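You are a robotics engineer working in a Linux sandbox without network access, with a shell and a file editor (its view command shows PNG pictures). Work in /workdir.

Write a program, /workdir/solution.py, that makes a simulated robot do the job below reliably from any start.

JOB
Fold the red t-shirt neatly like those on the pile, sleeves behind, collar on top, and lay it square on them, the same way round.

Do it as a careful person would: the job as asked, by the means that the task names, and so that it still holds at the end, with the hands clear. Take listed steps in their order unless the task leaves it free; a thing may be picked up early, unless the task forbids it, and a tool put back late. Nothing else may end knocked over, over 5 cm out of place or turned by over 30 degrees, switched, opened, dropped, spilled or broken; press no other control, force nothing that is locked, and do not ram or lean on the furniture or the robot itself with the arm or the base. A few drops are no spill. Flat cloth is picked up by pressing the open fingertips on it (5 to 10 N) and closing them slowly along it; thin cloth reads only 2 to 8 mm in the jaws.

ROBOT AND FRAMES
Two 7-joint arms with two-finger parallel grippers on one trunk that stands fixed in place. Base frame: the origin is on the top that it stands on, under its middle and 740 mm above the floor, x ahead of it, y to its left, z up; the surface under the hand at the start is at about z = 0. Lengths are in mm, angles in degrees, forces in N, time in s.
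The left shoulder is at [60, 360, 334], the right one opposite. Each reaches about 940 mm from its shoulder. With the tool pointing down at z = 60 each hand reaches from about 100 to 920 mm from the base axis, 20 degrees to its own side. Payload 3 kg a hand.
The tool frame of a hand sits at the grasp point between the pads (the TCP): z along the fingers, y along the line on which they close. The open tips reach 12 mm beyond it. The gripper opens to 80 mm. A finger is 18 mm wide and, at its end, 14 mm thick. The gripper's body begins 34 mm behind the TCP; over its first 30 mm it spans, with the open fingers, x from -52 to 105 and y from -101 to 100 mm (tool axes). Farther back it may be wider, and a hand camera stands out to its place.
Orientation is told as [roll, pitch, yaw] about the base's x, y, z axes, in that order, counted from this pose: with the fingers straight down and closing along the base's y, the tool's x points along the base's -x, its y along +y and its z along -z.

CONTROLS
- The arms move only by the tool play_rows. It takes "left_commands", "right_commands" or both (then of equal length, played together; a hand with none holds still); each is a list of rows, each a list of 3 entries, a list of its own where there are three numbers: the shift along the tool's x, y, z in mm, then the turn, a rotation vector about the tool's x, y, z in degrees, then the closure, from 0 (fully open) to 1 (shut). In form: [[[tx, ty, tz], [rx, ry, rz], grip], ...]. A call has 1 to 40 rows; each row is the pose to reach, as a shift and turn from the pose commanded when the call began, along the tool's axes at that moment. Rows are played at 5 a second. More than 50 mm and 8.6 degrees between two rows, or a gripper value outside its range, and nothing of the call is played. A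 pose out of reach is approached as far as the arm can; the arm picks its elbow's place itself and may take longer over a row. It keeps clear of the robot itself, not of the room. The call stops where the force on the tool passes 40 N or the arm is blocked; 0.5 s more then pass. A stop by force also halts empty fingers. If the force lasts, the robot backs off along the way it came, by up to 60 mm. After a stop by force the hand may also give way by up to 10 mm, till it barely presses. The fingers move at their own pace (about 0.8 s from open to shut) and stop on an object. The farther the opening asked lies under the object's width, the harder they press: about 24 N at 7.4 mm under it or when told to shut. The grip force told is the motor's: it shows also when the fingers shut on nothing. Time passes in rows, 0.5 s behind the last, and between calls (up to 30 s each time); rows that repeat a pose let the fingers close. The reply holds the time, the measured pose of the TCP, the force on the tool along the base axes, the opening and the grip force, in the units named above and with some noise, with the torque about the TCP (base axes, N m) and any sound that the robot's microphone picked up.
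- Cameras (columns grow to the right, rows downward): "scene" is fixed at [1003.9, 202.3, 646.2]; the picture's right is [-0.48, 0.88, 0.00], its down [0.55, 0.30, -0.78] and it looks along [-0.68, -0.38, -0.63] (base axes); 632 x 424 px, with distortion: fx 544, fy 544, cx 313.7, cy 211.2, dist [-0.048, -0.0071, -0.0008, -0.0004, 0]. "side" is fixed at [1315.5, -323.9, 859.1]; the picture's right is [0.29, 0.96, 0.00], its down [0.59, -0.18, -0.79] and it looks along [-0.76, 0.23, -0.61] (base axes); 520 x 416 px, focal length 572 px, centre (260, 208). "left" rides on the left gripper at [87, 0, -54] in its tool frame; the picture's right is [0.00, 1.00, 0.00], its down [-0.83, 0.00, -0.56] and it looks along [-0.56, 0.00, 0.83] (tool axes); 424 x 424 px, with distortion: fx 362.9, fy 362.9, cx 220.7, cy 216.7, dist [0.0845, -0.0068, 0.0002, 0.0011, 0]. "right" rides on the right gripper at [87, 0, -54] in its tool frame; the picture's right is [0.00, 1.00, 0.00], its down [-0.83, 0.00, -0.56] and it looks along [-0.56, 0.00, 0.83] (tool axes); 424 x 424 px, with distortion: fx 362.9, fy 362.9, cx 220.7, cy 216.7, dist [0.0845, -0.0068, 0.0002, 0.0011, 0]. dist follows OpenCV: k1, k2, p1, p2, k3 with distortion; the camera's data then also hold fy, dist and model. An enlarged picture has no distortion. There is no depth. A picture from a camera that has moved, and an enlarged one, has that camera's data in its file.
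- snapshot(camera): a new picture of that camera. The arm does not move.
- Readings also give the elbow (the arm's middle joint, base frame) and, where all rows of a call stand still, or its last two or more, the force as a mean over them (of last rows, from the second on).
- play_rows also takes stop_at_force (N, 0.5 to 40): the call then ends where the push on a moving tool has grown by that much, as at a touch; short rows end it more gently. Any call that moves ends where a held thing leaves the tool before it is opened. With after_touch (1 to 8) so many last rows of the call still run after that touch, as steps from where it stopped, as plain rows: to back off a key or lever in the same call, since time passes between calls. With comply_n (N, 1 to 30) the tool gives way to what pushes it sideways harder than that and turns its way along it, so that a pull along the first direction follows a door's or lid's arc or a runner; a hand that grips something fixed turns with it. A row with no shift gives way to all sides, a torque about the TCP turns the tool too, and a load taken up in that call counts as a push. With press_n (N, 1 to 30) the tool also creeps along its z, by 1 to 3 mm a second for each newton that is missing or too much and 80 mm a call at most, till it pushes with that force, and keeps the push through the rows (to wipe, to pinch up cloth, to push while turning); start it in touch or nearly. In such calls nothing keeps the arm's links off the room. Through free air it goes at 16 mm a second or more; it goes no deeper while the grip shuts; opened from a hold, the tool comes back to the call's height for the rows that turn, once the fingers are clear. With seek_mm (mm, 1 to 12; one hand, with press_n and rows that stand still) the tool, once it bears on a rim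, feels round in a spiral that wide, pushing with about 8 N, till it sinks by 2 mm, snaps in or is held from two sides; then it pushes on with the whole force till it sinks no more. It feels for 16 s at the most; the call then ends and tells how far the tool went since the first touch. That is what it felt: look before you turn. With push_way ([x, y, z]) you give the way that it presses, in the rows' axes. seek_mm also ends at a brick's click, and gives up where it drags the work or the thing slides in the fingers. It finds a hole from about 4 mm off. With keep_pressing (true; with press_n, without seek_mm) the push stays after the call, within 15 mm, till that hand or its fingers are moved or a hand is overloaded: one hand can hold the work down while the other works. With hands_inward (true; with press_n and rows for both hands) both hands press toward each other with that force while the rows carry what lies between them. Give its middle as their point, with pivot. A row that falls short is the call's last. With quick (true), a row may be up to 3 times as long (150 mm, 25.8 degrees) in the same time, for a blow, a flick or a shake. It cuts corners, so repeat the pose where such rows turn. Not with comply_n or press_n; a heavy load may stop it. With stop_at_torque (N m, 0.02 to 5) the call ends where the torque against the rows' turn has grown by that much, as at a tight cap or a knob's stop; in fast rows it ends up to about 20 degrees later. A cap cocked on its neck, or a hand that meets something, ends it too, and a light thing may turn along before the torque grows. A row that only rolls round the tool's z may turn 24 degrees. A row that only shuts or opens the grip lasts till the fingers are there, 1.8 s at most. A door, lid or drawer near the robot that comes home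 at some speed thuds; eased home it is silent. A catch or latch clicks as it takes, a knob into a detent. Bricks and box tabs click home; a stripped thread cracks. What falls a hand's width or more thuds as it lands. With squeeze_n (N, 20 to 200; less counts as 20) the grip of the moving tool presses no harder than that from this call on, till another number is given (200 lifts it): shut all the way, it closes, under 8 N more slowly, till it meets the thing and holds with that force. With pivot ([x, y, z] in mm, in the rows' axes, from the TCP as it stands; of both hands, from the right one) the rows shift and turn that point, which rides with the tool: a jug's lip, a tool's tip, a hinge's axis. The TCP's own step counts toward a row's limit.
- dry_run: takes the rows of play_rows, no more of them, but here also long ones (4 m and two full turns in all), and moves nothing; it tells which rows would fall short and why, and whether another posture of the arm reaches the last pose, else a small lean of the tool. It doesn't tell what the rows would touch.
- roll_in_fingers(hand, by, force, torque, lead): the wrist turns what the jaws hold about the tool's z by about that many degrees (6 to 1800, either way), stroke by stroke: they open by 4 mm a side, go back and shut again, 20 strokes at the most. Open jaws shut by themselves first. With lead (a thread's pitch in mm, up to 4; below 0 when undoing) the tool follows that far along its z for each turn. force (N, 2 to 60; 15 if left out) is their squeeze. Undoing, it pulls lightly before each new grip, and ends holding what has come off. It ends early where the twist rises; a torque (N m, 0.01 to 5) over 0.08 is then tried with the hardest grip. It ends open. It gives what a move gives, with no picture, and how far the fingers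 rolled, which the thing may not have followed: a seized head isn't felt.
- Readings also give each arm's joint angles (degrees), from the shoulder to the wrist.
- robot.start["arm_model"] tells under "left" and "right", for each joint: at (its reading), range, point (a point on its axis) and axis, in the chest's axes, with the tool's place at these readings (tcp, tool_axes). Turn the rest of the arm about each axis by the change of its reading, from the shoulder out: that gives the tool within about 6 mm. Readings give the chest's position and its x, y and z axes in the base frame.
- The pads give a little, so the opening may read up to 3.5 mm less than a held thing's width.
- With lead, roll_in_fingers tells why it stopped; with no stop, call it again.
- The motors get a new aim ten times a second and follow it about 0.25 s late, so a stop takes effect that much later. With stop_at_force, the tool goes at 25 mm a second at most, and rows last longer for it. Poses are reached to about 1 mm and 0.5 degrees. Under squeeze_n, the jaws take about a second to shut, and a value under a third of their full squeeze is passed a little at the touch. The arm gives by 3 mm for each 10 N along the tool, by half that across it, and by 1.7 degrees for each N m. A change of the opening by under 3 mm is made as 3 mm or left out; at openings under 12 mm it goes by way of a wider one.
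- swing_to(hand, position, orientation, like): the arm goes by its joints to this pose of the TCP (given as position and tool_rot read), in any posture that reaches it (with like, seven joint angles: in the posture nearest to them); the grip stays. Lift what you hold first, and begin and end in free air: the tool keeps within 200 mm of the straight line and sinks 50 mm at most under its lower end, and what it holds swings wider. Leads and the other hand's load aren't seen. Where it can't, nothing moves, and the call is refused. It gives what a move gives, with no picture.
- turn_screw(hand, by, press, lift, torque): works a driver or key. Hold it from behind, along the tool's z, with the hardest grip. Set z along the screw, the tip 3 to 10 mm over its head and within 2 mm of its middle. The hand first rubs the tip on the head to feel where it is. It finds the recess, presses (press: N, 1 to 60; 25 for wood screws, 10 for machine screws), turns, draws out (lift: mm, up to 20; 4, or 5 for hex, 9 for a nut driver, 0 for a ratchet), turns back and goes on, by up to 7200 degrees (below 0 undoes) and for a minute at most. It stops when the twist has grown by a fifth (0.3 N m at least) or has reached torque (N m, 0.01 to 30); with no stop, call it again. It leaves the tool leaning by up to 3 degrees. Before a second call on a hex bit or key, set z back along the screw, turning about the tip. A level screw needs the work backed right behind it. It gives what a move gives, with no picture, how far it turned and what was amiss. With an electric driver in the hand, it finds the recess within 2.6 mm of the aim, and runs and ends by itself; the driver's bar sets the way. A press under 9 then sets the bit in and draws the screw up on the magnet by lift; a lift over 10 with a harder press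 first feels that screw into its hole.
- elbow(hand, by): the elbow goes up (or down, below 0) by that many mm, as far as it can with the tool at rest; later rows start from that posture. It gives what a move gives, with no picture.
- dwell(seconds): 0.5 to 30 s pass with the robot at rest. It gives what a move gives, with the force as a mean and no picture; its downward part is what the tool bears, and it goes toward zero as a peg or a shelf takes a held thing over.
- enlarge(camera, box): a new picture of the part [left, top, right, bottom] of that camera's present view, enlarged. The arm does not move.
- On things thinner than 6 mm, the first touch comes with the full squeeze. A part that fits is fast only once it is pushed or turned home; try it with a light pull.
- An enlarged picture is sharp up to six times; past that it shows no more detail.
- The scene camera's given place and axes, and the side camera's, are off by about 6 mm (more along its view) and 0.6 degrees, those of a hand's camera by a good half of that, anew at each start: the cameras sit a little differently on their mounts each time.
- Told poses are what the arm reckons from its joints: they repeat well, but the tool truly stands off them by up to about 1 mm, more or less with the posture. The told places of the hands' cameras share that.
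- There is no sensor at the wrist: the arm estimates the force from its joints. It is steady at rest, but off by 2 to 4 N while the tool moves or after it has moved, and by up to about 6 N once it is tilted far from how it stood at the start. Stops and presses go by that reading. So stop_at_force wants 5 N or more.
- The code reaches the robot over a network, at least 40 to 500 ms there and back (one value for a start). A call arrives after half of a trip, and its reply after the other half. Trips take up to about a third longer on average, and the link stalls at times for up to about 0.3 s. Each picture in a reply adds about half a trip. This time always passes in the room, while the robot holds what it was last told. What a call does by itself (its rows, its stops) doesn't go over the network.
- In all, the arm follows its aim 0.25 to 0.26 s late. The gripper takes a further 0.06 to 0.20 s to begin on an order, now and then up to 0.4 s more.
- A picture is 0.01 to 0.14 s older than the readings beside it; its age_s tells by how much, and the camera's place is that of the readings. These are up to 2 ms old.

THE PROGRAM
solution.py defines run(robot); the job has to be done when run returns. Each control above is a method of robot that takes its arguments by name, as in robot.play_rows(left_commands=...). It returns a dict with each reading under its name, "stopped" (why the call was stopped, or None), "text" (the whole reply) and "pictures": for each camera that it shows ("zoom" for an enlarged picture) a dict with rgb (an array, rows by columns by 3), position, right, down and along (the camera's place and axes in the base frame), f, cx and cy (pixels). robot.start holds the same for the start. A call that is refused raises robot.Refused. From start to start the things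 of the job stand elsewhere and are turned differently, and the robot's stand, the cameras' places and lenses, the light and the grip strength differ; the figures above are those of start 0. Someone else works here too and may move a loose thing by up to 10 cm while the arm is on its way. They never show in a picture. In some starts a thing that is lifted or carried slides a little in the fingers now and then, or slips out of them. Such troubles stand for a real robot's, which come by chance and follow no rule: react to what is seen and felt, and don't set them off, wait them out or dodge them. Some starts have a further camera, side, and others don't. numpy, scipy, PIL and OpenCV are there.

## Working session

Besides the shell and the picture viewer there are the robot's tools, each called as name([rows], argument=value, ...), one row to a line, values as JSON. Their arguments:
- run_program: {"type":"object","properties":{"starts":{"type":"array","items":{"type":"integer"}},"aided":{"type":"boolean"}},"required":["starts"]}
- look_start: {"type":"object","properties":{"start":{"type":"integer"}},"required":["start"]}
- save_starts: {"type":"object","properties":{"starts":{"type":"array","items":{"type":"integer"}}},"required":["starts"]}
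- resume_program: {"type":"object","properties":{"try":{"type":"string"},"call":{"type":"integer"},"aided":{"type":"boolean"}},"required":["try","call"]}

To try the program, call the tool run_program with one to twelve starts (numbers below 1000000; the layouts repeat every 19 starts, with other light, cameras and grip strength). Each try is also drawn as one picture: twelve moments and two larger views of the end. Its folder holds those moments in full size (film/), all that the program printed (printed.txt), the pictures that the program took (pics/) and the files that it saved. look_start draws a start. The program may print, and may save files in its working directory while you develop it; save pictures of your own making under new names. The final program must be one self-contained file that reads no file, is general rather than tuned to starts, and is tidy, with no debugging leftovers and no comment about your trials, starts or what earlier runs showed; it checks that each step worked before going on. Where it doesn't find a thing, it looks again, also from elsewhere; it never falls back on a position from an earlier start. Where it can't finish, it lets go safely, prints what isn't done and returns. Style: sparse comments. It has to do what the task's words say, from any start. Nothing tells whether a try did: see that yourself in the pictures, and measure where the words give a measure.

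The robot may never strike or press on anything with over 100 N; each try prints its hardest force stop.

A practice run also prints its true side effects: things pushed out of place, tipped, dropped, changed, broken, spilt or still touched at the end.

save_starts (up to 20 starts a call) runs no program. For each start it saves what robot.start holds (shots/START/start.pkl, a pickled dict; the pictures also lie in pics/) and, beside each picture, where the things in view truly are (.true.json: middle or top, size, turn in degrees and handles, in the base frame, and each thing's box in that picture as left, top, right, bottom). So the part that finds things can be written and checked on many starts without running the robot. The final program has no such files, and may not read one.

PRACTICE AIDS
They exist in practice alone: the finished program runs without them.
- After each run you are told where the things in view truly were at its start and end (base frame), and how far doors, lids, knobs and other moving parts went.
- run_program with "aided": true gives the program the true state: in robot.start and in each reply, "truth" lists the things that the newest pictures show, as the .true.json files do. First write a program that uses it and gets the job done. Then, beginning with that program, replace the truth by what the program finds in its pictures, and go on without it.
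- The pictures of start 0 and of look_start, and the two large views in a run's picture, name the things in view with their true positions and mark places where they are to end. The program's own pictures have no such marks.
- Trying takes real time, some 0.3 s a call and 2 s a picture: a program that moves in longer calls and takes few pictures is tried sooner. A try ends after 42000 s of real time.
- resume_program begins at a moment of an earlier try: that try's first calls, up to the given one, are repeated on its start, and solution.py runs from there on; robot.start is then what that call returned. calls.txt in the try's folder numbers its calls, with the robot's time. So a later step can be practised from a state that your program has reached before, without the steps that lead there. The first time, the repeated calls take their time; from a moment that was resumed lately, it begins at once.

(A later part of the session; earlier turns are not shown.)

```bash
cd /workdir; cat src/p5_skills.py src/p6_job.py
```

```text
def facing_out(points, mask):
    """The two points in the order left, right as seen from the cloth."""
    points = np.array(points)
    outward = way(heading(points[1] - points[0]) + 90)
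    return points if (points[0] - GRID[mask].mean(0)) @ outward > 0 else points[::-1]


class Eyes:
    """Finds things with the hand cameras and keeps a map of the free table."""

    def __init__(self, robot, arms):
        self.robot, self.arms = robot, arms
        self.free, self.known = np.zeros((2,) + GRID.shape[:2], bool)
        self.clearance, self.places = None, {}
        self.errors = {h: np.zeros(2) for h in HANDS}

    def snap(self, hand, level=4.0):
        picture = dict(self.robot.snapshot(camera=hand)["pictures"][hand])
        picture["cx"], picture["cy"] = self.errors[hand] + [picture["cx"], picture["cy"]]
        return View(picture, level)

    def calibrate(self):
        views = []
        for yaw in (-130, 10):
            goals = {h: changed(PARK[h], yaw=yaw * SIDE[h], pitch=34) for h in HANDS}
            for h, pose in goals.items():
                pose[:3] = [430, 260 * SIDE[h], 620] - axes(pose) @ CAMERA
            if not self.arms.travel(goals):
                return
            views.append({h: self.snap(h) for h in HANDS})
        self.errors = {h: aiming_error(views[0][h], views[1][h]) for h in HANDS}

    def look(self, target, height=650.0, level=4.0):
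        """Looks down on the target with whichever hand does that best."""
        yaw, pitch, away = (v.ravel() for v in np.meshgrid(np.arange(-180, 180, 15.0), [34, 26, 18, 10], [1, 0.92]))
        options = []
        for hand in HANDS:
            poses = changed(np.tile(PARK[hand], (len(yaw), 1)), yaw=yaw, pitch=pitch)
            frames = axes(poses)
            poses[:, :3] = [*target, 0] - frames @ [-0.49, 0, 0.87] * (height * away)[:, None] - frames @ CAMERA
            margin = room({hand: poses, OTHER[hand]: np.broadcast_to(PARK[OTHER[hand]], poses.shape)})
            effort = abs(yaw - self.arms.pose[hand][YAW]) / 10 + abs(yaw - easy_yaw(hand, poses)) / 20
            score = np.minimum(margin, 40) - 0.6 * abs(pitch - 34) - 150 * (1 - away) - effort
            options.append((score.max(), hand, poses[score.argmax()]))
        for _, hand, pose in sorted(options, key=lambda option: -option[0]):
            if self.arms.travel({hand: pose}):
                view = self.snap(hand, level)
                if level < 20:
                    self.map_table(view)
                return view
        raise Failed("the arms cannot get to a place to look from")

    def map_table(self, view):
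        sure, covered = morph(view.seen, cv2.MORPH_ERODE, 20), morph(view.shirt, cv2.MORPH_DILATE, 30)
        self.free = np.where(sure & ~covered, view.wood, self.free | sure & ~self.known)
        self.known |= sure
        self.clearance = depth_in(largest(morph(~morph(~self.free, cv2.MORPH_OPEN, 10), cv2.MORPH_OPEN, 60)))

    def survey(self):
        """Looks over the table for its free part, the shirt and the pile."""
        sizes = {"shirt": LEAST_AREA, "pile": LEAST_AREA}
        self.places = {}
        for count, spot in enumerate(([420, 200], [250, -100], [480, -420], [650, 0], [600, 450], [250, -600], [250, 600])):
            view = self.look(spot)
            for name in sizes:
                mask = getattr(view, name)
                if area(mask) > sizes[name]:
                    sizes[name], self.places[name] = area(mask), middle_of(mask)
            if count >= 2 and len(self.places) == 2:
                return
        raise Failed("the " + " and the ".join(name for name in sizes if name not in self.places) + " cannot be found")

    def find(self, name, height=650.0, level=4.0):
        """A view that shows all of the shirt or the pile."""
        for attempt in range(5):
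            view = self.look(self.places[name] + 40 * (attempt > 1) * way(120 * attempt), height if attempt < 2 else 680, level)
            mask = getattr(view, name)
            if area(mask) < LEAST_AREA:
                self.survey()
                continue
            self.places[name] = middle_of(mask)
            if view.shows_all(mask) or attempt == 4:
                return view
        raise Failed(f"the {name} cannot be found")


class Hands(Arms):
    """Handles cloth."""

    def press(self, hands, force):
        for rows in (5, 3, 3, 5, 5):
            self.play({h: [self.pose[h]] * rows for h in hands}, press_n=force)
            hands = [h for h in hands if self.reading[h + "_ft_force"][Z] < force / 2 and f"({h} hand)" not in self.reading["text"]]
            if not hands:
                break

    def pinch(self, poses, inwards, gap):
        """Closes on the cloth so that the inner finger stays where it is."""
        if not self.play({h: [changed(p, z=p[Z] + up, gap=gap) for up in (62, 42, 28, 19, 13, 9)] for h, p in poses.items()}):
            return False
        self.press(list(poses), 7)
        rows = {h: [changed(self.pose[h] + np.r_[share * inwards[h] * gap / 2, up, np.zeros(4)], gap=(1 - share) * gap)
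                    for share, up in ((0.25, 0), (0.5, 0), (0.75, 0), (1, 0), (1.2, 2), (1.3, 6))] for h in poses}
        if not self.play(rows):
            self.play({h: np.array(r[1:]) + [0, 0, 1, 0, 0, 0, 0] for h, r in rows.items()})
        return all(self.holds(h) for h in poses)

    def let_go(self, onward, gap):
        """Opens so that the finger behind stays where it is, brushes onward and lifts the hands off."""
        rows = {}
        for h, step in onward.items():
            first = unit(step) * gap / 2
            stages = [(share * first, 0, share) for share in (0.4, 0.7, 1)] + [(first + share * (step - first), 1, 1) for share in (0.4, 0.8)]
            rows[h] = [changed(self.pose[h] + np.r_[shift, up, np.zeros(4)], gap=share * gap)
                       for shift, up, share in stages + [(step, up, 1) for up in (8, 25, 50, 70, 76)]]
        self.play(rows)

    def tauten(self, paths):
        """Draws the hands apart to the paths' span, or narrows the paths if the cloth is taut before."""
        outward = {h: np.r_[unit((p[1] - paths[OTHER[h]][1])[:2]), np.zeros(5)] for h, p in paths.items()}

        def missing():
            return sum((p[1] - self.pose[h]) @ outward[h] for h, p in paths.items()) / 2

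        if missing() > 4:
            self.follow({h: [changed(self.pose[h], z=70)] for h in paths})
            if not self.play({h: [self.pose[h] + missing() * outward[h]] for h in paths}, stop_at_force=5):
                return {h: p - (missing() + 2) * outward[h] for h, p in paths.items()}
        return paths

    def carry(self, tracks, gap, speed, shake_at=0):
        """Pinches the cloth at the tracks' starts, takes it along them and lets go."""
        paths = assign_hands(tracks)[1]
        if not self.travel({h: changed(p[0], z=p[0, Z] + HOVER - TOUCH, gap=gap) for h, p in paths.items()}):
            return False
        if not self.pinch({h: p[0] for h, p in paths.items()}, {h: way(t[0, 3]) for h, t in zip(paths, tracks)}, gap):
            self.let_go({h: np.zeros(2) for h in paths}, gap)
            return False
        if len(paths) == 2:
            paths = self.tauten(paths)
        if shake_at and self.follow({h: p[1:shake_at + 1] for h, p in paths.items()}):
            self.play({h: [changed(self.pose[h], z=self.pose[h][Z] - dip) for dip in (80, 0, 80, 0)] for h in paths}, quick=True)
        done = self.follow({h: p[shake_at + 1:-1] for h, p in paths.items()}, speed)
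        if not done and any(self.holds(h) and self.pose[h][Z] > p[-1, Z] + 60 for h, p in paths.items()):
            self.follow({h: [changed(p[-2], z=p[-2, Z] + 15)] for h, p in paths.items()}, 150)
        done = done and all(self.holds(h) for h in paths)
        self.released = [self.pose[h][:2] for h in paths]
        self.let_go({h: p[-1, :2] - p[-2, :2] for h, p in paths.items()}, gap)
        return done

    def slide(self, path):
        """Presses the open fingertips on folded cloth and slides it over the table."""
        choices = [assign_hands([path + [0, 0, 0, turn]]) for turn in (0, 90)]
        (hand, poses), = choices[int(choices[0][0] < min(20, choices[1][0]))][1].items()
        poses = changed(poses, gap=80)
        if not (self.travel({hand: changed(poses[0], z=HOVER)}) and self.follow({hand: [changed(poses[0], z=34)]}, 90)):
            return False
        self.press([hand], 9)
        return self.play(self.timed({hand: changed(poses[1:], z=self.pose[hand][Z])}, 110), press_n=9)


class Job:
    brush, hem_half, top_half, crease, bite, lift = 40.0, 83.0, 89.0, 205.0, 24.0, 105.0

    def __init__(self, robot):
        self.hands = Hands(robot)
        self.eyes = Eyes(robot, self.hands)
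        self.history, self.misses = [], 0

    def choose(self, footprint, makers, afterwards):
        """The best of the makers' tracks that lays the footprint on the free table and its middle, or None."""
        def rate(make, frames, clear, later, fine):
            tracks = make(frames)
            reach = best_room(tracks, fine)
            rooms = np.minimum([reach, later, clear], 25)
            if not fine:
                rooms[:2] = np.maximum(rooms[:2], 15 + 0.25 * rooms[:2])
            effort = abs(tracks[0][:, -1, 3] - tracks[0][:, 0, 3]) / 30
            return rooms.min(0) + 0.3 * rooms.mean(0) - effort - 1000 * (fine & ((reach < -6) | (rooms.min(0) < -15)))

        frames, clear = placements(self.eyes.clearance, footprint)
        later = afterwards(frames)
        options = []
        for make in makers:
            few = np.argsort(-rate(make, frames, clear, later, False))[:60]
            scores = rate(make, frames[few], clear[few], afterwards(frames[few], fine=True), True)
            frame = frames[few[scores.argmax()]]
            options.append((scores.max(), make(frame), frame.place(footprint.mean(0))))
        score, *plan = max(options, key=lambda option: option[0])
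        return plan if score > -500 else None

    def hang(self, mask, tip, drop):
        inside = inward(mask, tip)
        point = tip + (20 + 5 * self.misses + 8 * (not self.history)) * inside
        for run in (drop, drop - 70, drop - 140):
            footprint = np.array([[0, 20], [100, -160], [90, 90 - run], [0, -run], [-90, 90 - run], [-100, -160]], float)
            both_ends = functools.partial(pinch_room, points=np.array([[0, 0], [0, -run]]))
            for turns in ((0,), (45, -45, 90)):
                makers = [functools.partial(hang_tracks, point=point, closing=heading(inside) + wrap(turn + 50 * self.misses, 180), drop=drop, run=run)
                          for turn in turns]
                plan = sample(self.eyes.clearance, point, -99) > 5 and self.choose(footprint, makers, both_ends)
                if plan:
                    return plan

    def spread(self, mask, points, drop, foot):
        points = facing_out(points, mask)
        half = length(points[1] - points[0]) / 2 + 10
        if sample(self.eyes.clearance, points, -99).min() < 5:
            return None
        for run in drop + 40 * (foot > 150) - np.array([0, 60, 120]):
            footprint = np.array([[half, 15], [foot, -run], [-foot, -run], [-half, 15]])
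            makers = [functools.partial(spread_tracks, points=points, drop=drop, run=run, flip=flip) for flip in (0, 1)]
            edges = 0.9 * footprint[[[0, 1], [2, 3]] if foot < 150 else [[1, 2]], :]
            plan = self.choose(footprint, makers, lambda frame, fine=False: np.min([pinch_room(frame, edge, fine) for edge in edges], axis=0))
            if plan:
                return plan

    def spread_tips(self, mask, pair, drop, foot):
        return self.spread(mask, [tip + (22 + 5 * self.misses) * inward(mask, tip) for tip in pair], drop, foot)

    def spread_shoulders(self, mask, points):
        left, right = points = facing_out(points, mask)
        return self.spread(mask, points + (20 + 4 * self.misses) * way(heading(right - left) - 90), 385, 160)

    def lay_by_hem(self, mask, corners, flip):
        """Holds the shirt by its hem and lays it where it can be folded."""
        left, right = facing_out(corners, mask)
        hem, half = Frame((left + right) / 2, heading(right - left) - 90), length(right - left) / 2 - 17
        points = hem.place([[x, hem.ends(mask, x)[0] + 16 + 4 * self.misses] for x in (half, -half)])
        if sample(self.eyes.clearance, points, -99).min() < 5:
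            return None
        drop = COLLAR[1] - 35
        for run in (drop + 50, drop + 20, drop - 10):
            footprint = np.clip(PATTERN, [-195, 0], [195, 999])
            footprint = [0, 30] - footprint - np.outer(footprint[:, 1] > CUFF_TOP[1], [0, max(0, run - drop - 20)])
            make = functools.partial(spread_tracks, points=points, drop=drop, run=run, flip=flip, stretch=np.clip(2 * (HEM[0] - 20 - half), 0, 45))
            plan = self.choose(footprint, [make], lambda frame, fine=False: folding_room(Frame(frame.place([0, 30]), frame.angle + 180), fine))
            if plan:
                return plan

    def unfolding_moves(self, view, fits):
        """Names and plans of the moves that may open the shirt further, the most promising first."""
        mask, history, released = view.shirt, self.history, self.hands.released
        hem, shoulders = hem_corners(mask, fits), shoulder_points(fits)
        stuck = history[-2:] == ["hem"] * 2 and not lies_flat(mask, fits[0]) or history[-4:] == ["hem"] * 4
        if hem is not None and not (stuck and shoulders is not None):
            yield "hem", self.lay_by_hem(mask, hem, view.face_up())
            yield "hem", self.lay_by_hem(mask, hem, not view.face_up())
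        if shoulders is not None and history and history[-2:] != ["shoulders"] * 2:
            yield "shoulders", self.spread_shoulders(mask, shoulders)
        corners, fullness = tips(mask)
        held = [corners[length(corners - point).argmin()] for point in released if history]
        if len(held) == 2 and history[-2:] != ["corners"] * 2:
            away = abs((corners - released[0]) @ way(heading(released[1] - released[0]) + 90))
            border, pairs = outline(mask)[0], []
            for i, j in itertools.combinations(range(len(corners)), 2):
                span, depth = length(corners[i] - corners[j]), max(away[i], away[j])
                if 230 < span < 540 and depth > 0.75 * away.max():
                    beside = (border - corners[i]) @ way(heading(corners[j] - corners[i]) + 90)
                    slack = min(beside.max(), -beside.min()) + max(0, 300 - span)
                    pairs.append((400 * (fullness[i] + fullness[j]) + 0.4 * slack - 0.3 * depth, i, j))
            for _, i, j in sorted(pairs)[:3]:
                yield "corners", self.spread_tips(mask, corners[[i, j]], 400, 160)
        if len(held) == 1 and history != ["hang"]:
            far = corners[length(corners - held[0]).argmax()]
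            if length(far - held[0]) > 400:
                yield "ends", self.spread_tips(mask, [held[0], far], 340, 110)
        start = held[-1] if held else middle_of(view.motif if area(view.motif) > 300 else mask)
        for i in np.argsort(150 * fullness - length(corners - start)):
            yield "hang", self.hang(mask, corners[i], 510 if history else 450)

    def unfold(self, moves=18):
        """Opens the shirt till it lies flat and face down where it can be folded."""
        self.history, self.misses = [], 0
        for _ in range(moves):
            view = self.eyes.find("shirt")
            fits = fit_pattern(view.shirt)
            if lies_flat(view.shirt, fits[0]) and not view.face_up() and folding_room(fits[0][None], True) > -15:
                return view, fits[0]
            feasible = (move for move in self.unfolding_moves(view, fits) if move[1])
            tried = list(itertools.islice(feasible, 1 + self.misses // 2))
            if not tried:
                raise Failed("the shirt lies out of reach")
            name, (tracks, middle) = tried[-1]
            gap = min((30 if self.history else 46) + 8 * self.misses, 60)
            if self.hands.carry(tracks, gap, 220, shake_at={"hem": 0, "hang": 2}.get(name, 4)):
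                self.history.append(name)
                self.eyes.places["shirt"], self.misses = middle, 0
            else:
                self.misses = (self.misses + 1) % 6
        raise Failed("the shirt could not be spread out")

    def fold_side(self, view, fit, side):
        """Folds one side in with its sleeve."""
        for gap in (28, 36, 44):
            low = fit.ends(view.shirt, side * 135)[0] + 26
            tracks = []
            for up, inset, half, loop in ((low, 1, self.hem_half, 0), (CUFF_TOP[1] - 3, 7, self.top_half, 14)):
                grip = abs(fit.sides(view.shirt, up)[(side + 1) // 2]) - gap - inset
                tracks.append(fold_track(fit, (side * grip, up), (side * (2 * half + loop - grip), up), gap, 24, self.brush))
            done = self.hands.carry(tracks, gap, 120)
            view = self.eyes.find("shirt", 600, 8)
            fit = Fit(Shape(view.shirt), fit.origin, fit.angle)
            if done:
                break
        return view, fit

    def measure(self, angle, height=480.0, level=12.0):
        view = self.eyes.find("shirt", height, level)
        return view, Packet(view.shirt, angle)

    def slide(self, packet, middle, angle):
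        if self.hands.slide(slide_track(self.eyes.clearance, packet, middle, angle)):
            self.eyes.places["shirt"] = middle
            return angle
        return packet.angle

    def make_room(self, view, strip):
        """Slides the strip to where both hands can fold it."""
        if halving_room(strip) > -5 + abs(wrap(strip.angle, 180)) / 2:
            return view, strip
        frames, clear = placements(self.eyes.clearance, strip.local(strip.corners))
        middles = frames.place(strip.local(strip.middle))
        effort = length(middles - strip.middle) / 60 + abs(wrap(frames.angle - strip.angle)) / 20 + abs(wrap(frames.angle, 180)) / 6
        best = (np.min([halving_room(frames), clear + 10, np.full(len(clear), 28)], axis=0) - effort).argmax()
        return self.measure(self.slide(strip, middles[best], frames.angle[best]), 600, 8)

    def half_tracks(self, view, strip, gap, over=True):
        mask, top = view.shirt, strip.size[1]
        crease = top - COLLAR[1] + self.crease
        high, low = strip.sides(mask, top - 50), strip.sides(mask, 40)
        tracks = []
        if over:
            for x in high.mean() + np.array([-1, 1]) * max(68, np.ptp(high) / 2 - 17):
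                grip = strip.ends(mask, x)[1] - gap - 3
                tracks.append(fold_track(strip, (x, grip), (x + low.mean() - high.mean(), 2 * crease - grip - 2), gap, 33, self.brush))
        else:
            for x in low.mean() + np.array([-1, 1]) * max(66, np.ptp(low) / 2 - 17):
                grip = strip.ends(mask, x)[0] + gap + 2
                tracks.append(fold_track(strip, (x, grip), (x - low.mean() + high.mean(), 2 * crease - grip + 2), gap, 33, self.brush))
        return tracks

    def line_up(self, packet):
        """Slides the packet behind the pile's collar end, turned like the pile."""
        for _ in range(3):
            pile = Packet(self.eyes.find("pile", 480, 34).pile)
            middle = pile.place([0, pile.size[1] + 50 + packet.size[1] / 2])
            off = abs(pile.local(packet.middle) - pile.local(middle))
            if off[0] < 12 and off[1] < 25 and abs(wrap(packet.angle - pile.angle)) < 5:
                break
            packet = self.measure(self.slide(packet, middle, pile.angle))[1]
        return packet, pile
```

```bash
cd /workdir; cat src/dbg.py src/exp.py
```

```text
import os, pickle, json, time, sys, traceback
T0 = time.time()
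LOG = open('log.txt', 'a')
SEQ = [0]
def tru(r, name='red t'):
    t = [t for t in r.get('truth', []) if name in t['name']]
    return t[0] if t else None
def log(*a):
    print(*a, file=LOG, flush=True)
def ri(v):
    return None if v is None else np.round(np.array(v, float)).astype(int).tolist()
class Spy:
    def __init__(self, robot):
        self.r, self.start, self.Refused, self.n, self.last = robot, robot.start, robot.Refused, 0, robot.start
    def __getattr__(self, name):
        def call(**kw):
            try:
                r = getattr(self.r, name)(**kw)
            except self.Refused as e:
                log(' !! refused', name, str(e)[:200]); raise
            self.n += 1
            self.last = r
            if name == 'snapshot': self.eye = kw['camera']
            if 'left_position' in r and name not in ('snapshot', 'enlarge'):
                self.clock = r['clock']
                f = sys._getframe(1)
                while f.f_code.co_name in ('play', 'follow'): f = f.f_back
                extra = [l for l in r['text'].split('\n') if not l.startswith(('left_', 'right_', 'clock', 'chest', 'left joints', 'right joints', 'stops so'))]
                hs = [h for h in HANDS if h + '_commands' in kw or kw.get('hand') == h]
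                log(f" #{self.n} {f.f_code.co_name} {'n%d' % len(kw[hs[0] + '_commands']) if name == 'play_rows' else name + str(ri(r[hs[0] + '_elbow']))} R{time.time() - T0:.0f} t{r['clock']}", *[f"{h[0]}{ri(r[h + '_position'][:2])} z{r[h + '_position'][2]} w{r[h + '_grip_width']} F{r[h + '_ft_force'][2]:.0f}" for h in hs], ('!!' if name != 'elbow' else '') + str(extra) if extra else '')
                with open('full.jsonl', 'a') as o: o.write(json.dumps({'n': self.n, **{k: v for k, v in r.items() if k.startswith(('left_', 'right_', 'clock'))}}) + '\n')
            return r
        return call
LAST = {}
def draw(tag, tracks=()):
    view = LAST['view']
    im = cv2.resize(np.ascontiguousarray(view.rgb[:, :, ::-1]), None, fx=2, fy=2)
    px = lambda p: np.round((np.asarray(p)[..., :2] - ORIGIN)[..., ::-1] / CELL * 2).astype(np.int32)
    t = LAST['truth']
    if t:
        for n, q in zip(['H1', 'H2', 'S2', 'S1', 'N'], t['own_corners'] + [t['neck']]):
            cv2.circle(im, tuple(map(int, px(q))), 3, (0, 255, 255), -1)
            cv2.putText(im, n, tuple(map(int, px(q))), 0, 0.7, (0, 255, 255), 2)
    for q in tracks:
        cv2.polylines(im, [px(q)], False, (255, 255, 255), 1); cv2.circle(im, tuple(map(int, px(q[0]))), 9, (255, 255, 255), 3)
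    x, y = px(middle_of(view.shirt if area(view.shirt) > 8000 and 'pile' not in tag else view.seen))
    im = cv2.copyMakeBorder(im, 320, 320, 320, 320, 0)[y:y + 640, x:x + 640]
    if LAST.get('file'): os.remove(LAST['file'])
    LAST['file'] = f'v{SEQ[0]:02d}_{tag}.jpg'
    cv2.imwrite(LAST['file'], im)
BUDGET = [1e9]
JOB = [None]
class Eyes(Eyes):
    def look(self, target, height=650.0, level=4.0):
        view = super().look(target, height, level)
        SEQ[0] += 1
        r = self.robot.last
        LAST.update(view=view, truth=tru(r), file=None)
        pickle.dump({'pic': view.picture, 'truth': tru(r), 'all': r.get('truth'), 'level': level, 'free': np.packbits(self.free), 'released': self.arms.released, 'history': list(JOB[0].history), 'call': self.robot.n, 'errors': self.errors, 'places': dict(self.places)}, open(f'o{SEQ[0]:02d}.pkl', 'wb'))
        f = sys._getframe(1)
        tag = f.f_locals.get('name', 'x') if f.f_code.co_name == 'find' else f.f_code.co_name
        draw(tag)
        b = tru(r, 'blue t')
        log('== look', SEQ[0], tag, f'call{self.robot.n} t{self.robot.clock:.0f}', *([tru(r)['lies_open'], tru(r)['top_z']] if tru(r) else []), *(['blue', ri(b['centre']), b['yaw']] if b and level > 20 else []))
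        return view
class Hands(Hands):
    def carry(self, tracks, *a, **k):
        f = sys._getframe(1)
        tag = f.f_locals.get('name', f.f_code.co_name)
        if f.f_code.co_name == 'unfold' and self.robot.clock > BUDGET[0]: raise SystemExit
        margin, paths = assign_hands(tracks)
        log('>> carry', tag, round(float(margin)), {h[0]: ri(p[[0, -2], :5]) for h, p in paths.items()})
        draw(tag, tracks)
        ok = super().carry(tracks, *a, **k)
        if not ok: log(' !! carry failed')
        return ok
    def slide(self, path):
        log('>> slide', ri(path[[0, -1]]))
        ok = super().slide(path)
        if not ok: log(' !! slide failed')
        return ok
class Job(Job):
    def __init__(self, robot):
        self.robot = Spy(robot)
        JOB[0], START[0] = self, robot.start
        super().__init__(self.robot)
    def measure(self, *a, **k):
        view, p = super().measure(*a, **k)
        log('   measured', ri(p.middle), ri(p.angle), ri(p.size), round(p.fullness, 2), [ri(p.sides(view.shirt, y * p.size[1])) for y in (0.08, 0.35, 0.6, 0.85)])
        return view, p
    def oblique(self, point, tag):
        for cam in ('side', 'scene'):
            p = START[0]['pictures'].get(cam)
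            if p is None: continue
            u, v = project(p, [*point, 30]); h = 190 * p['f'] / length(np.r_[point, 30] - p['position'])
            H, W = p['rgb'].shape[:2]; h = min(h, 200)
            if not (0 < u < W and 0 < v < H): continue
            u, v = np.clip(u, h, W - h), np.clip(v, h, H - h)
            z = self.robot.enlarge(camera=cam, box=ri([u - h, v - h, u + h, v + h]))['pictures']['zoom']
            cv2.imwrite(f's{SEQ[0]:02d}_{tag}_{cam}.jpg', z['rgb'][:, :, ::-1])
START = [None]

def run(robot):
    try:
        go(robot)
    except BaseException:
        log(' !! ' + traceback.format_exc())

def go(robot):
    s = int(os.getcwd().split('start')[-1])
    job = Job(robot); eyes, hands = job.eyes, job.hands
    BUDGET[0] = 300
    job.brush = (45.0, 15.0, 45.0)[s % 3]
    job.bite, job.lift = ((24, 105), (32, 105), (24, 90), (18, 105))[s % 4]
    over = s not in (3, 7, 11, 5)
    eyes.calibrate()
    eyes.survey()
    view, fit = job.unfold()
    log('flat', ri(fit.origin), ri(fit.angle), ri(fit.sides(view.shirt, 337)))
    for side in (1, -1):
        view, fit = job.fold_side(view, fit, side)
        log('side', ri(fit.origin), ri(fit.angle), [ri(fit.sides(view.shirt, y)) for y in (35, 130, 250, 370)])
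    job.oblique(middle_of(view.shirt), 'strip')
    view, strip = job.make_room(view, Packet(view.shirt, fit.angle))
    name = 'half'
    hands.carry(job.half_tracks(view, strip, 30, over), 30, 150) or hands.carry(job.half_tracks(view, strip, 40, over), 40, 150)
    eyes.places['shirt'] = strip.place([0, 100 if over else 320])
    view, packet = job.measure(strip.angle + 180 * over)
    job.oblique(packet.middle, 'packet')
    if not over:
        name = 'flip'
        points = packet.place([[68, 10], [-68, 10]])
        drop = packet.size[1] - 30
        plan = job.choose(np.array([[100, 50], [100, -drop - 20], [-100, -drop - 20], [-100, 50.]]), [functools.partial(spread_tracks, points=points, drop=drop - 10, run=drop, flip=1, last=32)],
                          lambda fr, fine=False: 25 - length(fr.origin - packet.place([0, 2 * drop])) / 20)
        hands.carry(plan[0], 36, 150)
        eyes.places['shirt'] = plan[1]
        view, packet = job.measure(plan[0][0][-1, 3] + 180)
        job.oblique(packet.middle, 'flipped')
    packet, pile = job.line_up(packet)
    log('pile', ri(pile.middle), ri(pile.angle), ri(pile.size))
    name = 'drag'
    hands.carry([drag_track(packet, pile, job.bite, 34, job.lift)], 34, 110) or hands.carry([drag_track(packet, pile, 38, 44, job.lift)], 44, 110)
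    eyes.places['shirt'] = pile.middle
    view, packet = job.measure(pile.angle, 480, 54)
    job.oblique(packet.middle, 'placed')
    if s % 2 == 0:
        p = np.array([*packet.middle, 140, pile.angle - 90, 0, 0, 80.])
        hands.travel({'right': p})
        hands.follow({'right': [changed(p, z=78)]}, 90)
        hands.press(['right'], 5)
        a = hands.pose['right']; d = unit(pile.middle - packet.middle) * max(12, length(pile.middle - packet.middle))
        hands.play({'right': np.linspace(a, a + [*d, 0, wrap(pile.angle - packet.angle), 0, 0, 0], 6)[1:]}, press_n=5)
        hands.follow({'right': [changed(hands.pose['right'], z=140)]})
        job.measure(pile.angle, 480, 54)
    hands.travel({})
```

run_program(starts=[0,1,2,3,4,5,6,7,8,9,10,11], aided=true)

```text
start 0: the program ran to its end; ended at 300 s after 130 calls; force stops 0; side effects: none; picture: runs/008_start0/film.png
truly, at the start (base frame, mm): small red t-shirt middle [596.0, -58.0, 22.0], its own corners (two of the hem, then the upper outer ends) [[541.0, -66.0, 3.0], [601.0, -54.0, 2.0], [610.0, -127.0, 1.0], [586.0, 64.0, 2.0]], the middle of its top edge [650.0, -38.0, 2.0], 22% lying open; folded blue t-shirt middle [618.0, -447.0, 31.0], turned 1.0 degrees; folded green t-shirt middle [615.0, -449.0, 10.0], turned -1.0 degrees; green lead middle [395.0, 328.0, 11.0]; yellow lead middle [395.0, -388.0, 11.0]; red lead middle [395.0, -472.0, 11.0]; lead board middle [365.0, 370.0, 4.0], turned -90.0 degrees; cable board middle [365.0, -430.0, 4.0], turned -90.0 degrees; blue lead middle [395.0, 412.0, 11.0]; green plug middle [274.0, 307.0, 15.0], turned -90.0 degrees; green plug middle [274.0, 349.0, 15.0], turned -90.0 degrees; yellow plug middle [274.0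, -367.0, 15.0], turned -90.0 degrees; blue plug middle [272.0, 391.0, 15.0], turned -90.0 degrees; yellow plug middle [274.0, -409.0, 15.0], turned -90.0 degrees
truly, at the end (base frame, mm): small red t-shirt middle [620.0, -457.0, 55.0], its own corners (two of the hem, then the upper outer ends) [[605.0, -375.0, 52.0], [651.0, -379.0, 51.0], [650.0, -458.0, 51.0], [641.0, -420.0, 62.0]], the middle of its top edge [638.0, -352.0, 38.0], 26% lying open; red lead middle [395.0, -472.0, 11.0]; blue lead middle [395.0, 412.0, 11.0]; cable board middle [365.0, -430.0, 4.0], turned -90.0 degrees; yellow lead middle [395.0, -388.0, 11.0]; red plug middle [274.0, -493.0, 15.0], turned -90.0 degrees; lead board middle [365.0, 370.0, 4.0], turned -90.0 degrees; red plug middle [274.0, -451.0, 15.0], turned -90.0 degrees; folded blue t-shirt middle [617.0, -468.0, 31.0], turned 0.0 degrees; blue plug middle [272.0, 433.0, 15.0], turned -90.0 degrees; yellow plug middle [274.0, -409.0, 15.0], turned -90.0 degrees; green lead middle [395.0, 328.0, 11.0]; blue plug middle [272.0, 391.0, 15.0], turned -90.0 degrees; folded green t-shirt middle [615.0, -449.0, 10.0], turned -1.0 degrees; yellow plug middle [274.0, -367.0, 15.0], turned -90.0 degrees; green plug middle [274.0, 349.0, 15.0], turned -90.0 degrees

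start 1: the program ran to its end; ended at 414 s after 158 calls; force stops 0; side effects: none; picture: runs/008_start1/film.png
truly, at the start (base frame, mm): small red t-shirt middle [573.0, 31.0, 22.0], its own corners (two of the hem, then the upper outer ends) [[526.0, 1.0, 3.0], [576.0, 37.0, 2.0], [614.0, -26.0, 1.0], [514.0, 139.0, 2.0]], the middle of its top edge [614.0, 72.0, 2.0], 22% lying open; folded blue t-shirt middle [618.0, -347.0, 31.0], turned 1.0 degrees; folded green t-shirt middle [615.0, -349.0, 10.0], turned -1.0 degrees; yellow lead middle [395.0, -288.0, 11.0]; red lead middle [395.0, -372.0, 11.0]; green lead middle [395.0, 428.0, 11.0]; cable board middle [365.0, -330.0, 4.0], turned -90.0 degrees
truly, at the end (base frame, mm): small red t-shirt middle [619.0, -360.0, 57.0], its own corners (two of the hem, then the upper outer ends) [[576.0, -275.0, 60.0], [643.0, -304.0, 54.0], [621.0, -335.0, 54.0], [643.0, -324.0, 66.0]], the middle of its top edge [616.0, -258.0, 42.0], 26% lying open; blue lead middle [395.0, 512.0, 11.0]; green lead middle [395.0, 428.0, 11.0]; lead board middle [365.0, 470.0, 4.0], turned -90.0 degrees; red lead middle [395.0, -372.0, 11.0]; blue plug middle [272.0, 491.0, 15.0], turned -90.0 degrees; blue plug middle [272.0, 533.0, 15.0], turned -90.0 degrees; green plug middle [274.0, 449.0, 15.0], turned -90.0 degrees; green plug middle [274.0, 407.0, 15.0], turned -90.0 degrees; red plug middle [274.0, -393.0, 15.0], turned -90.0 degrees; cable board middle [365.0, -330.0, 4.0], turned -90.0 degrees; folded blue t-shirt middle [617.0, -380.0, 31.0], turned 0.0 degrees; red plug middle [274.0, -351.0, 15.0], turned -90.0 degrees; yellow lead middle [395.0, -288.0, 11.0]; folded green t-shirt middle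 [615.0, -358.0, 10.0], turned -2.0 degrees; yellow plug middle [274.0, -309.0, 15.0], turned -90.0 degrees

start 2: the program ran to its end; ended at 311 s after 103 calls; force stops 1, the hardest at 54 N; side effects: none; picture: runs/008_start2/film.png
truly, at the start (base frame, mm): small red t-shirt middle [326.0, 18.0, 22.0], its own corners (two of the hem, then the upper outer ends) [[320.0, -37.0, 3.0], [323.0, 25.0, 2.0], [396.0, 15.0, 1.0], [204.0, 39.0, 2.0]], the middle of its top edge [319.0, 76.0, 2.0], 22% lying open; folded blue t-shirt middle [647.0, -268.0, 31.0], turned 46.0 degrees; folded green t-shirt middle [646.0, -272.0, 10.0], turned 44.0 degrees; yellow lead middle [448.0, -384.0, 11.0]; red lead middle [507.0, -443.0, 11.0]; cable board middle [456.0, -435.0, 4.0], turned -45.0 degrees
truly, at the end (base frame, mm): small red t-shirt middle [418.0, -100.0, 7.0], its own corners (two of the hem, then the upper outer ends) [[350.0, 140.0, 2.0], [186.0, -88.0, 4.0], [426.0, -314.0, 1.0], [604.0, -23.0, -30.0]], the middle of its top edge [521.0, -196.0, 12.0], 82% lying open; red plug middle [407.0, -514.0, 15.0], turned -45.0 degrees; red plug middle [436.0, -544.0, 15.0], turned -45.0 degrees; yellow plug middle [377.0, -484.0, 15.0], turned -45.0 degrees; yellow plug middle [347.0, -454.0, 15.0], turned -45.0 degrees; cable board middle [456.0, -435.0, 4.0], turned -45.0 degrees; red lead middle [507.0, -443.0, 11.0]; yellow lead middle [448.0, -384.0, 11.0]; folded blue t-shirt middle [656.0, -289.0, 31.0], turned 40.0 degrees; folded green t-shirt middle [650.0, -278.0, 10.0], turned 42.0 degrees

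start 3: the program ran to its end; ended at 421 s after 174 calls; force stops 1, the hardest at 51 N; side effects: none; picture: runs/008_start3/film.png
truly, at the start (base frame, mm): small red t-shirt middle [569.0, -19.0, 22.0], its own corners (two of the hem, then the upper outer ends) [[519.0, -44.0, 3.0], [573.0, -13.0, 2.0], [604.0, -80.0, 1.0], [521.0, 94.0, 2.0]], the middle of its top edge [614.0, 17.0, 2.0], 22% lying open; folded blue t-shirt middle [568.0, -447.0, 31.0], turned 1.0 degrees; yellow lead middle [345.0, -388.0, 11.0]; folded green t-shirt middle [565.0, -449.0, 10.0], turned -1.0 degrees; cable board middle [315.0, -430.0, 4.0], turned -90.0 degrees; red lead middle [345.0, -472.0, 11.0]; yellow plug middle [224.0, -367.0, 15.0], turned -90.0 degrees; green lead middle [345.0, 328.0, 11.0]; yellow plug middle [224.0, -409.0, 15.0], turned -90.0 degrees; blue lead middle [345.0, 412.0, 11.0]; red plug middle [224.0, -451.0, 15.0], turned -90.0 degrees; lead board middle [315.0, 370.0, 4.0], turned -90.0 degrees; red plug middle [224.0, -493.0, 15.0], turned -90.0 degrees
truly, at the end (base frame, mm): small red t-shirt middle [574.0, -414.0, 38.0], its own corners (two of the hem, then the upper outer ends) [[493.0, -221.0, 29.0], [570.0, -227.0, 15.0], [670.0, -473.0, 60.0], [593.0, -533.0, 62.0]], the middle of its top edge [610.0, -607.0, 44.0], 47% lying open; red lead middle [345.0, -472.0, 11.0]; folded blue t-shirt middle [565.0, -508.0, 31.0], turned -9.0 degrees; blue lead middle [345.0, 412.0, 11.0]; folded green t-shirt middle [566.0, -468.0, 10.0], turned -1.0 degrees; yellow lead middle [345.0, -388.0, 11.0]; cable board middle [315.0, -430.0, 4.0], turned -90.0 degrees; lead board middle [315.0, 370.0, 4.0], turned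 -90.0 degrees; green lead middle [345.0, 328.0, 11.0]; red plug middle [224.0, -493.0, 15.0], turned -90.0 degrees; red plug middle [224.0, -451.0, 15.0], turned -90.0 degrees; blue plug middle [222.0, 433.0, 15.0], turned -90.0 degrees; yellow plug middle [224.0, -409.0, 15.0], turned -90.0 degrees; blue plug middle [222.0, 391.0, 15.0], turned -90.0 degrees; yellow plug middle [224.0, -367.0, 15.0], turned -90.0 degrees; green plug middle [224.0, 349.0, 15.0], turned -90.0 degrees

start 4: the program ran to its end; ended at 402 s after 154 calls; force stops 0; side effects: none; picture: runs/008_start4/film.png
truly, at the start (base frame, mm): small red t-shirt middle [557.0, -6.0, 22.0], its own corners (two of the hem, then the upper outer ends) [[502.0, -11.0, 3.0], [563.0, -2.0, 2.0], [567.0, -76.0, 1.0], [555.0, 117.0, 2.0]], the middle of its top edge [612.0, 11.0, 2.0], 22% lying open; green lead middle [395.0, 378.0, 11.0]; yellow lead middle [395.0, -338.0, 11.0]; lead board middle [365.0, 420.0, 4.0], turned -90.0 degrees; blue lead middle [395.0, 462.0, 11.0]; folded blue t-shirt middle [618.0, -397.0, 31.0], turned 1.0 degrees; green plug middle [274.0, 357.0, 15.0], turned -90.0 degrees; cable board middle [365.0, -380.0, 4.0], turned -90.0 degrees; folded green t-shirt middle [615.0, -399.0, 10.0], turned -1.0 degrees; yellow plug middle [274.0, -317.0, 15.0], turned -90.0 degrees; red lead middle [395.0, -422.0, 11.0]; green plug middle [274.0, 399.0, 15.0], turned -90.0 degrees; yellow plug middle [274.0, -359.0, 15.0], turned -90.0 degrees; blue plug middle [272.0, 441.0, 15.0], turned -90.0 degrees
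truly, at the end (base frame, mm): small red t-shirt middle [621.0, -406.0, 56.0], its own corners (two of the hem, then the upper outer ends) [[592.0, -303.0, 61.0], [643.0, -311.0, 52.0], [680.0, -394.0, 58.0], [526.0, -437.0, 40.0]], the middle of its top edge [626.0, -301.0, 49.0], 26% lying open; blue lead middle [395.0, 462.0, 11.0]; red lead middle [395.0, -422.0, 11.0]; lead board middle [365.0, 420.0, 4.0], turned -90.0 degrees; green lead middle [395.0, 378.0, 11.0]; cable board middle [365.0, -380.0, 4.0], turned -90.0 degrees; blue plug middle [272.0, 483.0, 15.0], turned -90.0 degrees; red plug middle [274.0, -443.0, 15.0], turned -90.0 degrees; blue plug middle [272.0, 441.0, 15.0], turned -90.0 degrees; yellow lead middle [395.0, -338.0, 11.0]; red plug middle [274.0, -401.0, 15.0], turned -90.0 degrees; green plug middle [274.0, 399.0, 15.0], turned -90.0 degrees; folded blue t-shirt middle [618.0, -413.0, 31.0], turned 1.0 degrees; folded green t-shirt middle [615.0, -402.0, 10.0], turned -2.0 degrees; yellow plug middle [274.0, -359.0, 15.0], turned -90.0 degrees; green plug middle [274.0, 357.0, 15.0], turned -90.0 degrees

start 5: the program ran to its end; ended at 387 s after 176 calls; force stops 1, the hardest at 66 N; side effects: none; picture: runs/008_start5/film.png
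truly, at the start (base frame, mm): small red t-shirt middle [584.0, 42.0, 22.0], its own corners (two of the hem, then the upper outer ends) [[534.0, 18.0, 3.0], [588.0, 48.0, 2.0], [617.0, -20.0, 1.0], [538.0, 156.0, 2.0]], the middle of its top edge [629.0, 78.0, 2.0], 22% lying open; folded blue t-shirt middle [568.0, -397.0, 31.0], turned 1.0 degrees; folded green t-shirt middle [565.0, -399.0, 10.0], turned -1.0 degrees; green lead middle [345.0, 378.0, 11.0]; lead board middle [315.0, 420.0, 4.0], turned -90.0 degrees; blue lead middle [345.0, 462.0, 11.0]; yellow lead middle [345.0, -338.0, 11.0]; green plug middle [224.0, 357.0, 15.0], turned -90.0 degrees; green plug middle [224.0, 399.0, 15.0], turned -90.0 degrees; red lead middle [345.0, -422.0, 11.0]; blue plug middle [222.0, 441.0, 15.0], turned -90.0 degrees; cable board middle [315.0, -380.0, 4.0], turned -90.0 degrees
truly, at the end (base frame, mm): small red t-shirt middle [597.0, -410.0, 42.0], its own corners (two of the hem, then the upper outer ends) [[428.0, -417.0, 44.0], [434.0, -373.0, 22.0], [660.0, -379.0, 77.0], [703.0, -406.0, 25.0]], the middle of its top edge [711.0, -337.0, -24.0], 37% lying open; blue lead middle [345.0, 462.0, 11.0]; red lead middle [345.0, -422.0, 11.0]; folded blue t-shirt middle [568.0, -397.0, 31.0], turned 1.0 degrees; green lead middle [345.0, 378.0, 11.0]; lead board middle [315.0, 420.0, 4.0], turned -90.0 degrees; folded green t-shirt middle [565.0, -399.0, 10.0], turned -1.0 degrees; cable board middle [315.0, -380.0, 4.0], turned -90.0 degrees; yellow lead middle [345.0, -338.0, 11.0]; blue plug middle [222.0, 483.0, 15.0], turned -90.0 degrees; red plug middle [224.0, -443.0, 15.0], turned -90.0 degrees; blue plug middle [222.0, 441.0, 15.0], turned -90.0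 degrees; red plug middle [224.0, -401.0, 15.0], turned -90.0 degrees; green plug middle [224.0, 399.0, 15.0], turned -90.0 degrees; yellow plug middle [224.0, -359.0, 15.0], turned -90.0 degrees; green plug middle [224.0, 357.0, 15.0], turned -90.0 degrees

start 6: the program ran to its end; ended at 379 s after 150 calls; force stops 0; side effects: none; picture: runs/008_start6/film.png
truly, at the start (base frame, mm): small red t-shirt middle [547.0, -208.0, 22.0], its own corners (two of the hem, then the upper outer ends) [[501.0, -239.0, 3.0], [550.0, -202.0, 2.0], [590.0, -264.0, 1.0], [485.0, -102.0, 2.0]], the middle of its top edge [587.0, -166.0, 2.0], 22% lying open; folded blue t-shirt middle [568.0, -547.0, 31.0], turned 1.0 degrees; folded green t-shirt middle [565.0, -549.0, 10.0], turned -1.0 degrees; yellow lead middle [345.0, -488.0, 11.0]; green lead middle [345.0, 228.0, 11.0]
truly, at the end (base frame, mm): small red t-shirt middle [570.0, -557.0, 55.0], its own corners (two of the hem, then the upper outer ends) [[541.0, -469.0, 50.0], [582.0, -488.0, 54.0], [637.0, -566.0, 52.0], [523.0, -524.0, 51.0]], the middle of its top edge [573.0, -451.0, 50.0], 25% lying open; yellow lead middle [345.0, -488.0, 11.0]; red lead middle [345.0, -572.0, 11.0]; folded blue t-shirt middle [569.0, -556.0, 31.0], turned 2.0 degrees; cable board middle [315.0, -530.0, 4.0], turned -90.0 degrees; folded green t-shirt middle [565.0, -550.0, 10.0], turned -1.0 degrees; blue lead middle [345.0, 312.0, 11.0]; lead board middle [315.0, 270.0, 4.0], turned -90.0 degrees; green lead middle [345.0, 228.0, 11.0]; green plug middle [224.0, 249.0, 15.0], turned -90.0 degrees; green plug middle [224.0, 207.0, 15.0], turned -90.0 degrees

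start 7: the program ran to its end; ended at 380 s after 155 calls; force stops 0; side effects: none; picture: runs/008_start7/film.png
truly, at the start (base frame, mm): small red t-shirt middle [585.0, -89.0, 22.0], its own corners (two of the hem, then the upper outer ends) [[531.0, -103.0, 3.0], [590.0, -85.0, 2.0], [605.0, -157.0, 1.0], [564.0, 32.0, 2.0]], the middle of its top edge [636.0, -64.0, 2.0], 22% lying open; yellow lead middle [395.0, -488.0, 11.0]; yellow plug middle [274.0, -467.0, 15.0], turned -90.0 degrees; cable board middle [365.0, -530.0, 4.0], turned -90.0 degrees; green lead middle [395.0, 228.0, 11.0]; red lead middle [395.0, -572.0, 11.0]; yellow plug middle [274.0, -509.0, 15.0], turned -90.0 degrees; folded blue t-shirt middle [621.0, -550.0, 31.0], turned 3.0 degrees; red plug middle [274.0, -551.0, 15.0], turned -90.0 degrees; folded green t-shirt middle [617.0, -551.0, 10.0], turned 0.0 degrees; lead board middle [365.0, 270.0, 4.0], turned -90.0 degrees; blue lead middle [395.0, 312.0, 11.0]; red plug middle [274.0, -593.0, 15.0], turned -90.0 degrees; green plug middle [274.0, 207.0, 15.0], turned -90.0 degrees
truly, at the end (base frame, mm): small red t-shirt middle [612.0, -562.0, 54.0], its own corners (two of the hem, then the upper outer ends) [[567.0, -499.0, 51.0], [675.0, -464.0, 32.0], [600.0, -531.0, 46.0], [595.0, -506.0, 55.0]], the middle of its top edge [592.0, -458.0, 24.0], 28% lying open; yellow lead middle [395.0, -488.0, 11.0]; red lead middle [395.0, -572.0, 11.0]; cable board middle [365.0, -530.0, 4.0], turned -90.0 degrees; yellow plug middle [274.0, -509.0, 15.0], turned -90.0 degrees; yellow plug middle [274.0, -467.0, 15.0], turned -90.0 degrees; red plug middle [274.0, -551.0, 15.0], turned -90.0 degrees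; red plug middle [274.0, -593.0, 15.0], turned -90.0 degrees; blue lead middle [395.0, 312.0, 11.0]; folded blue t-shirt middle [623.0, -598.0, 31.0], turned 5.0 degrees; folded green t-shirt middle [617.0, -558.0, 10.0], turned 0.0 degrees; blue plug middle [272.0, 333.0, 15.0], turned -90.0 degrees; lead board middle [365.0, 270.0, 4.0], turned -90.0 degrees; blue plug middle [272.0, 291.0, 15.0], turned -90.0 degrees; green lead middle [395.0, 228.0, 11.0]; green plug middle [274.0, 249.0, 15.0], turned -90.0 degrees

start 8: the program ran to its end; ended at 328 s after 118 calls; force stops 0; side effects: none; picture: runs/008_start8/film.png
truly, at the start (base frame, mm): small red t-shirt middle [547.0, -96.0, 22.0], its own corners (two of the hem, then the upper outer ends) [[494.0, -114.0, 3.0], [551.0, -90.0, 2.0], [573.0, -160.0, 1.0], [514.0, 23.0, 2.0]], the middle of its top edge [596.0, -65.0, 2.0], 22% lying open; yellow lead middle [395.0, -488.0, 11.0]; folded blue t-shirt middle [619.0, -557.0, 31.0], turned 1.0 degrees; cable board middle [365.0, -530.0, 4.0], turned -90.0 degrees; red lead middle [395.0, -572.0, 11.0]; folded green t-shirt middle [616.0, -558.0, 10.0], turned -1.0 degrees; green lead middle [395.0, 228.0, 11.0]; lead board middle [365.0, 270.0, 4.0], turned -90.0 degrees; blue lead middle [395.0, 312.0, 11.0]
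truly, at the end (base frame, mm): small red t-shirt middle [415.0, 1.0, 6.0], its own corners (two of the hem, then the upper outer ends) [[355.0, -220.0, 2.0], [182.0, -96.0, 11.0], [294.0, 145.0, 1.0], [669.0, -67.0, 8.0]], the middle of its top edge [521.0, 139.0, 2.0], 88% lying open; yellow lead middle [395.0, -488.0, 11.0]; red lead middle [395.0, -572.0, 11.0]; cable board middle [365.0, -530.0, 4.0], turned -90.0 degrees; yellow plug middle [274.0, -509.0, 15.0], turned -90.0 degrees; yellow plug middle [274.0, -467.0, 15.0], turned -90.0 degrees; folded blue t-shirt middle [619.0, -557.0, 31.0], turned 1.0 degrees; folded green t-shirt middle [616.0, -558.0, 10.0], turned -1.0 degrees

start 9: the program ran to its end; ended at 330 s after 110 calls; force stops 0; side effects: none; picture: runs/008_start9/film.png
truly, at the start (base frame, mm): small red t-shirt middle [582.0, -169.0, 22.0], its own corners (two of the hem, then the upper outer ends) [[533.0, -195.0, 3.0], [586.0, -163.0, 2.0], [618.0, -230.0, 1.0], [533.0, -56.0, 2.0]], the middle of its top edge [626.0, -132.0, 2.0], 22% lying open; folded blue t-shirt middle [621.0, -556.0, 31.0], turned 0.0 degrees; yellow lead middle [395.0, -488.0, 11.0]; folded green t-shirt middle [618.0, -557.0, 10.0], turned -3.0 degrees; green lead middle [395.0, 228.0, 11.0]; cable board middle [365.0, -530.0, 4.0], turned -90.0 degrees; red lead middle [395.0, -572.0, 11.0]; blue lead middle [395.0, 312.0, 11.0]; yellow plug middle [274.0, -467.0, 15.0], turned -90.0 degrees; lead board middle [365.0, 270.0, 4.0], turned -90.0 degrees; yellow plug middle [274.0, -509.0, 15.0], turned -90.0 degrees
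truly, at the end (base frame, mm): small red t-shirt middle [502.0, -115.0, 13.0], its own corners (two of the hem, then the upper outer ends) [[296.0, -52.0, 8.0], [540.0, -59.0, 1.0], [658.0, -192.0, 28.0], [298.0, -85.0, 1.0]], the middle of its top edge [514.0, -204.0, 6.0], 42% lying open; blue lead middle [395.0, 312.0, 11.0]; blue plug middle [272.0, 333.0, 15.0], turned -90.0 degrees; lead board middle [365.0, 270.0, 4.0], turned -90.0 degrees; blue plug middle [272.0, 291.0, 15.0], turned -90.0 degrees; green lead middle [395.0, 228.0, 11.0]; green plug middle [274.0, 249.0, 15.0], turned -90.0 degrees; green plug middle [274.0, 207.0, 15.0], turned -90.0 degrees

start 10: the program ran to its end; ended at 380 s after 161 calls; force stops 3, the hardest at 73 N; side effects: kid pile was pushed out of place; picture: runs/008_start10/film.png
truly, at the start (base frame, mm): small red t-shirt middle [337.0, 8.0, 22.0], its own corners (two of the hem, then the upper outer ends) [[335.0, -47.0, 3.0], [333.0, 15.0, 2.0], [407.0, 11.0, 1.0], [214.0, 20.0, 2.0]], the middle of its top edge [325.0, 65.0, 2.0], 22% lying open; folded blue t-shirt middle [659.0, -278.0, 31.0], turned 47.0 degrees; folded green t-shirt middle [658.0, -282.0, 10.0], turned 44.0 degrees; yellow lead middle [448.0, -384.0, 11.0]; red lead middle [507.0, -443.0, 11.0]; cable board middle [456.0, -435.0, 4.0], turned -45.0 degrees; yellow plug middle [348.0, -454.0, 15.0], turned -45.0 degrees; yellow plug middle [377.0, -484.0, 15.0], turned -45.0 degrees; red plug middle [407.0, -514.0, 15.0], turned -45.0 degrees; red plug middle [437.0, -543.0, 15.0], turned -45.0 degrees
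truly, at the end (base frame, mm): small red t-shirt middle [674.0, -330.0, 48.0], its own corners (two of the hem, then the upper outer ends) [[596.0, -315.0, 47.0], [633.0, -235.0, 26.0], [750.0, -233.0, 34.0], [594.0, -356.0, 30.0]], the middle of its top edge [615.0, -249.0, 15.0], 28% lying open; red plug middle [407.0, -514.0, 15.0], turned -45.0 degrees; red plug middle [437.0, -543.0, 15.0], turned -45.0 degrees; yellow plug middle [377.0, -484.0, 15.0], turned -45.0 degrees; yellow plug middle [348.0, -454.0, 15.0], turned -45.0 degrees; cable board middle [456.0, -435.0, 4.0], turned -45.0 degrees; red lead middle [507.0, -443.0, 11.0]; yellow lead middle [448.0, -384.0, 11.0]; folded blue t-shirt middle [744.0, -369.0, 31.0], turned 53.0 degrees; folded green t-shirt middle [715.0, -353.0, 10.0], turned 51.0 degrees

start 11: the program ran to its end; ended at 465 s after 170 calls; force stops 0; side effects: none; picture: runs/008_start11/film.png
truly, at the start (base frame, mm): small red t-shirt middle [576.0, -29.0, 22.0], its own corners (two of the hem, then the upper outer ends) [[529.0, -58.0, 3.0], [579.0, -23.0, 2.0], [616.0, -86.0, 1.0], [518.0, 80.0, 2.0]], the middle of its top edge [617.0, 12.0, 2.0], 22% lying open; folded blue t-shirt middle [618.0, -397.0, 31.0], turned 1.0 degrees; green lead middle [395.0, 378.0, 11.0]; folded green t-shirt middle [615.0, -399.0, 10.0], turned -1.0 degrees; lead board middle [365.0, 420.0, 4.0], turned -90.0 degrees; blue lead middle [395.0, 462.0, 11.0]; yellow lead middle [395.0, -338.0, 11.0]
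truly, at the end (base frame, mm): small red t-shirt middle [614.0, -399.0, 53.0], its own corners (two of the hem, then the upper outer ends) [[577.0, -329.0, 49.0], [686.0, -330.0, 47.0], [670.0, -340.0, 59.0], [549.0, -333.0, 48.0]], the middle of its top edge [629.0, -295.0, 11.0], 28% lying open; blue lead middle [395.0, 462.0, 11.0]; red lead middle [395.0, -422.0, 11.0]; lead board middle [365.0, 420.0, 4.0], turned -90.0 degrees; green lead middle [395.0, 378.0, 11.0]; cable board middle [365.0, -380.0, 4.0], turned -90.0 degrees; red plug middle [274.0, -443.0, 15.0], turned -90.0 degrees; blue plug middle [272.0, 441.0, 15.0], turned -90.0 degrees; yellow lead middle [395.0, -338.0, 11.0]; folded blue t-shirt middle [618.0, -427.0, 31.0], turned 1.0 degrees; red plug middle [274.0, -401.0, 15.0], turned -90.0 degrees; green plug middle [274.0, 399.0, 15.0], turned -90.0 degrees; folded green t-shirt middle [615.0, -407.0, 10.0], turned -2.0 degrees; yellow plug middle [274.0, -359.0, 15.0], turned -90.0 degrees; green plug middle [274.0, 357.0, 15.0], turned -90.0 degrees; yellow plug middle [274.0, -317.0, 15.0], turned -90.0 degrees
```

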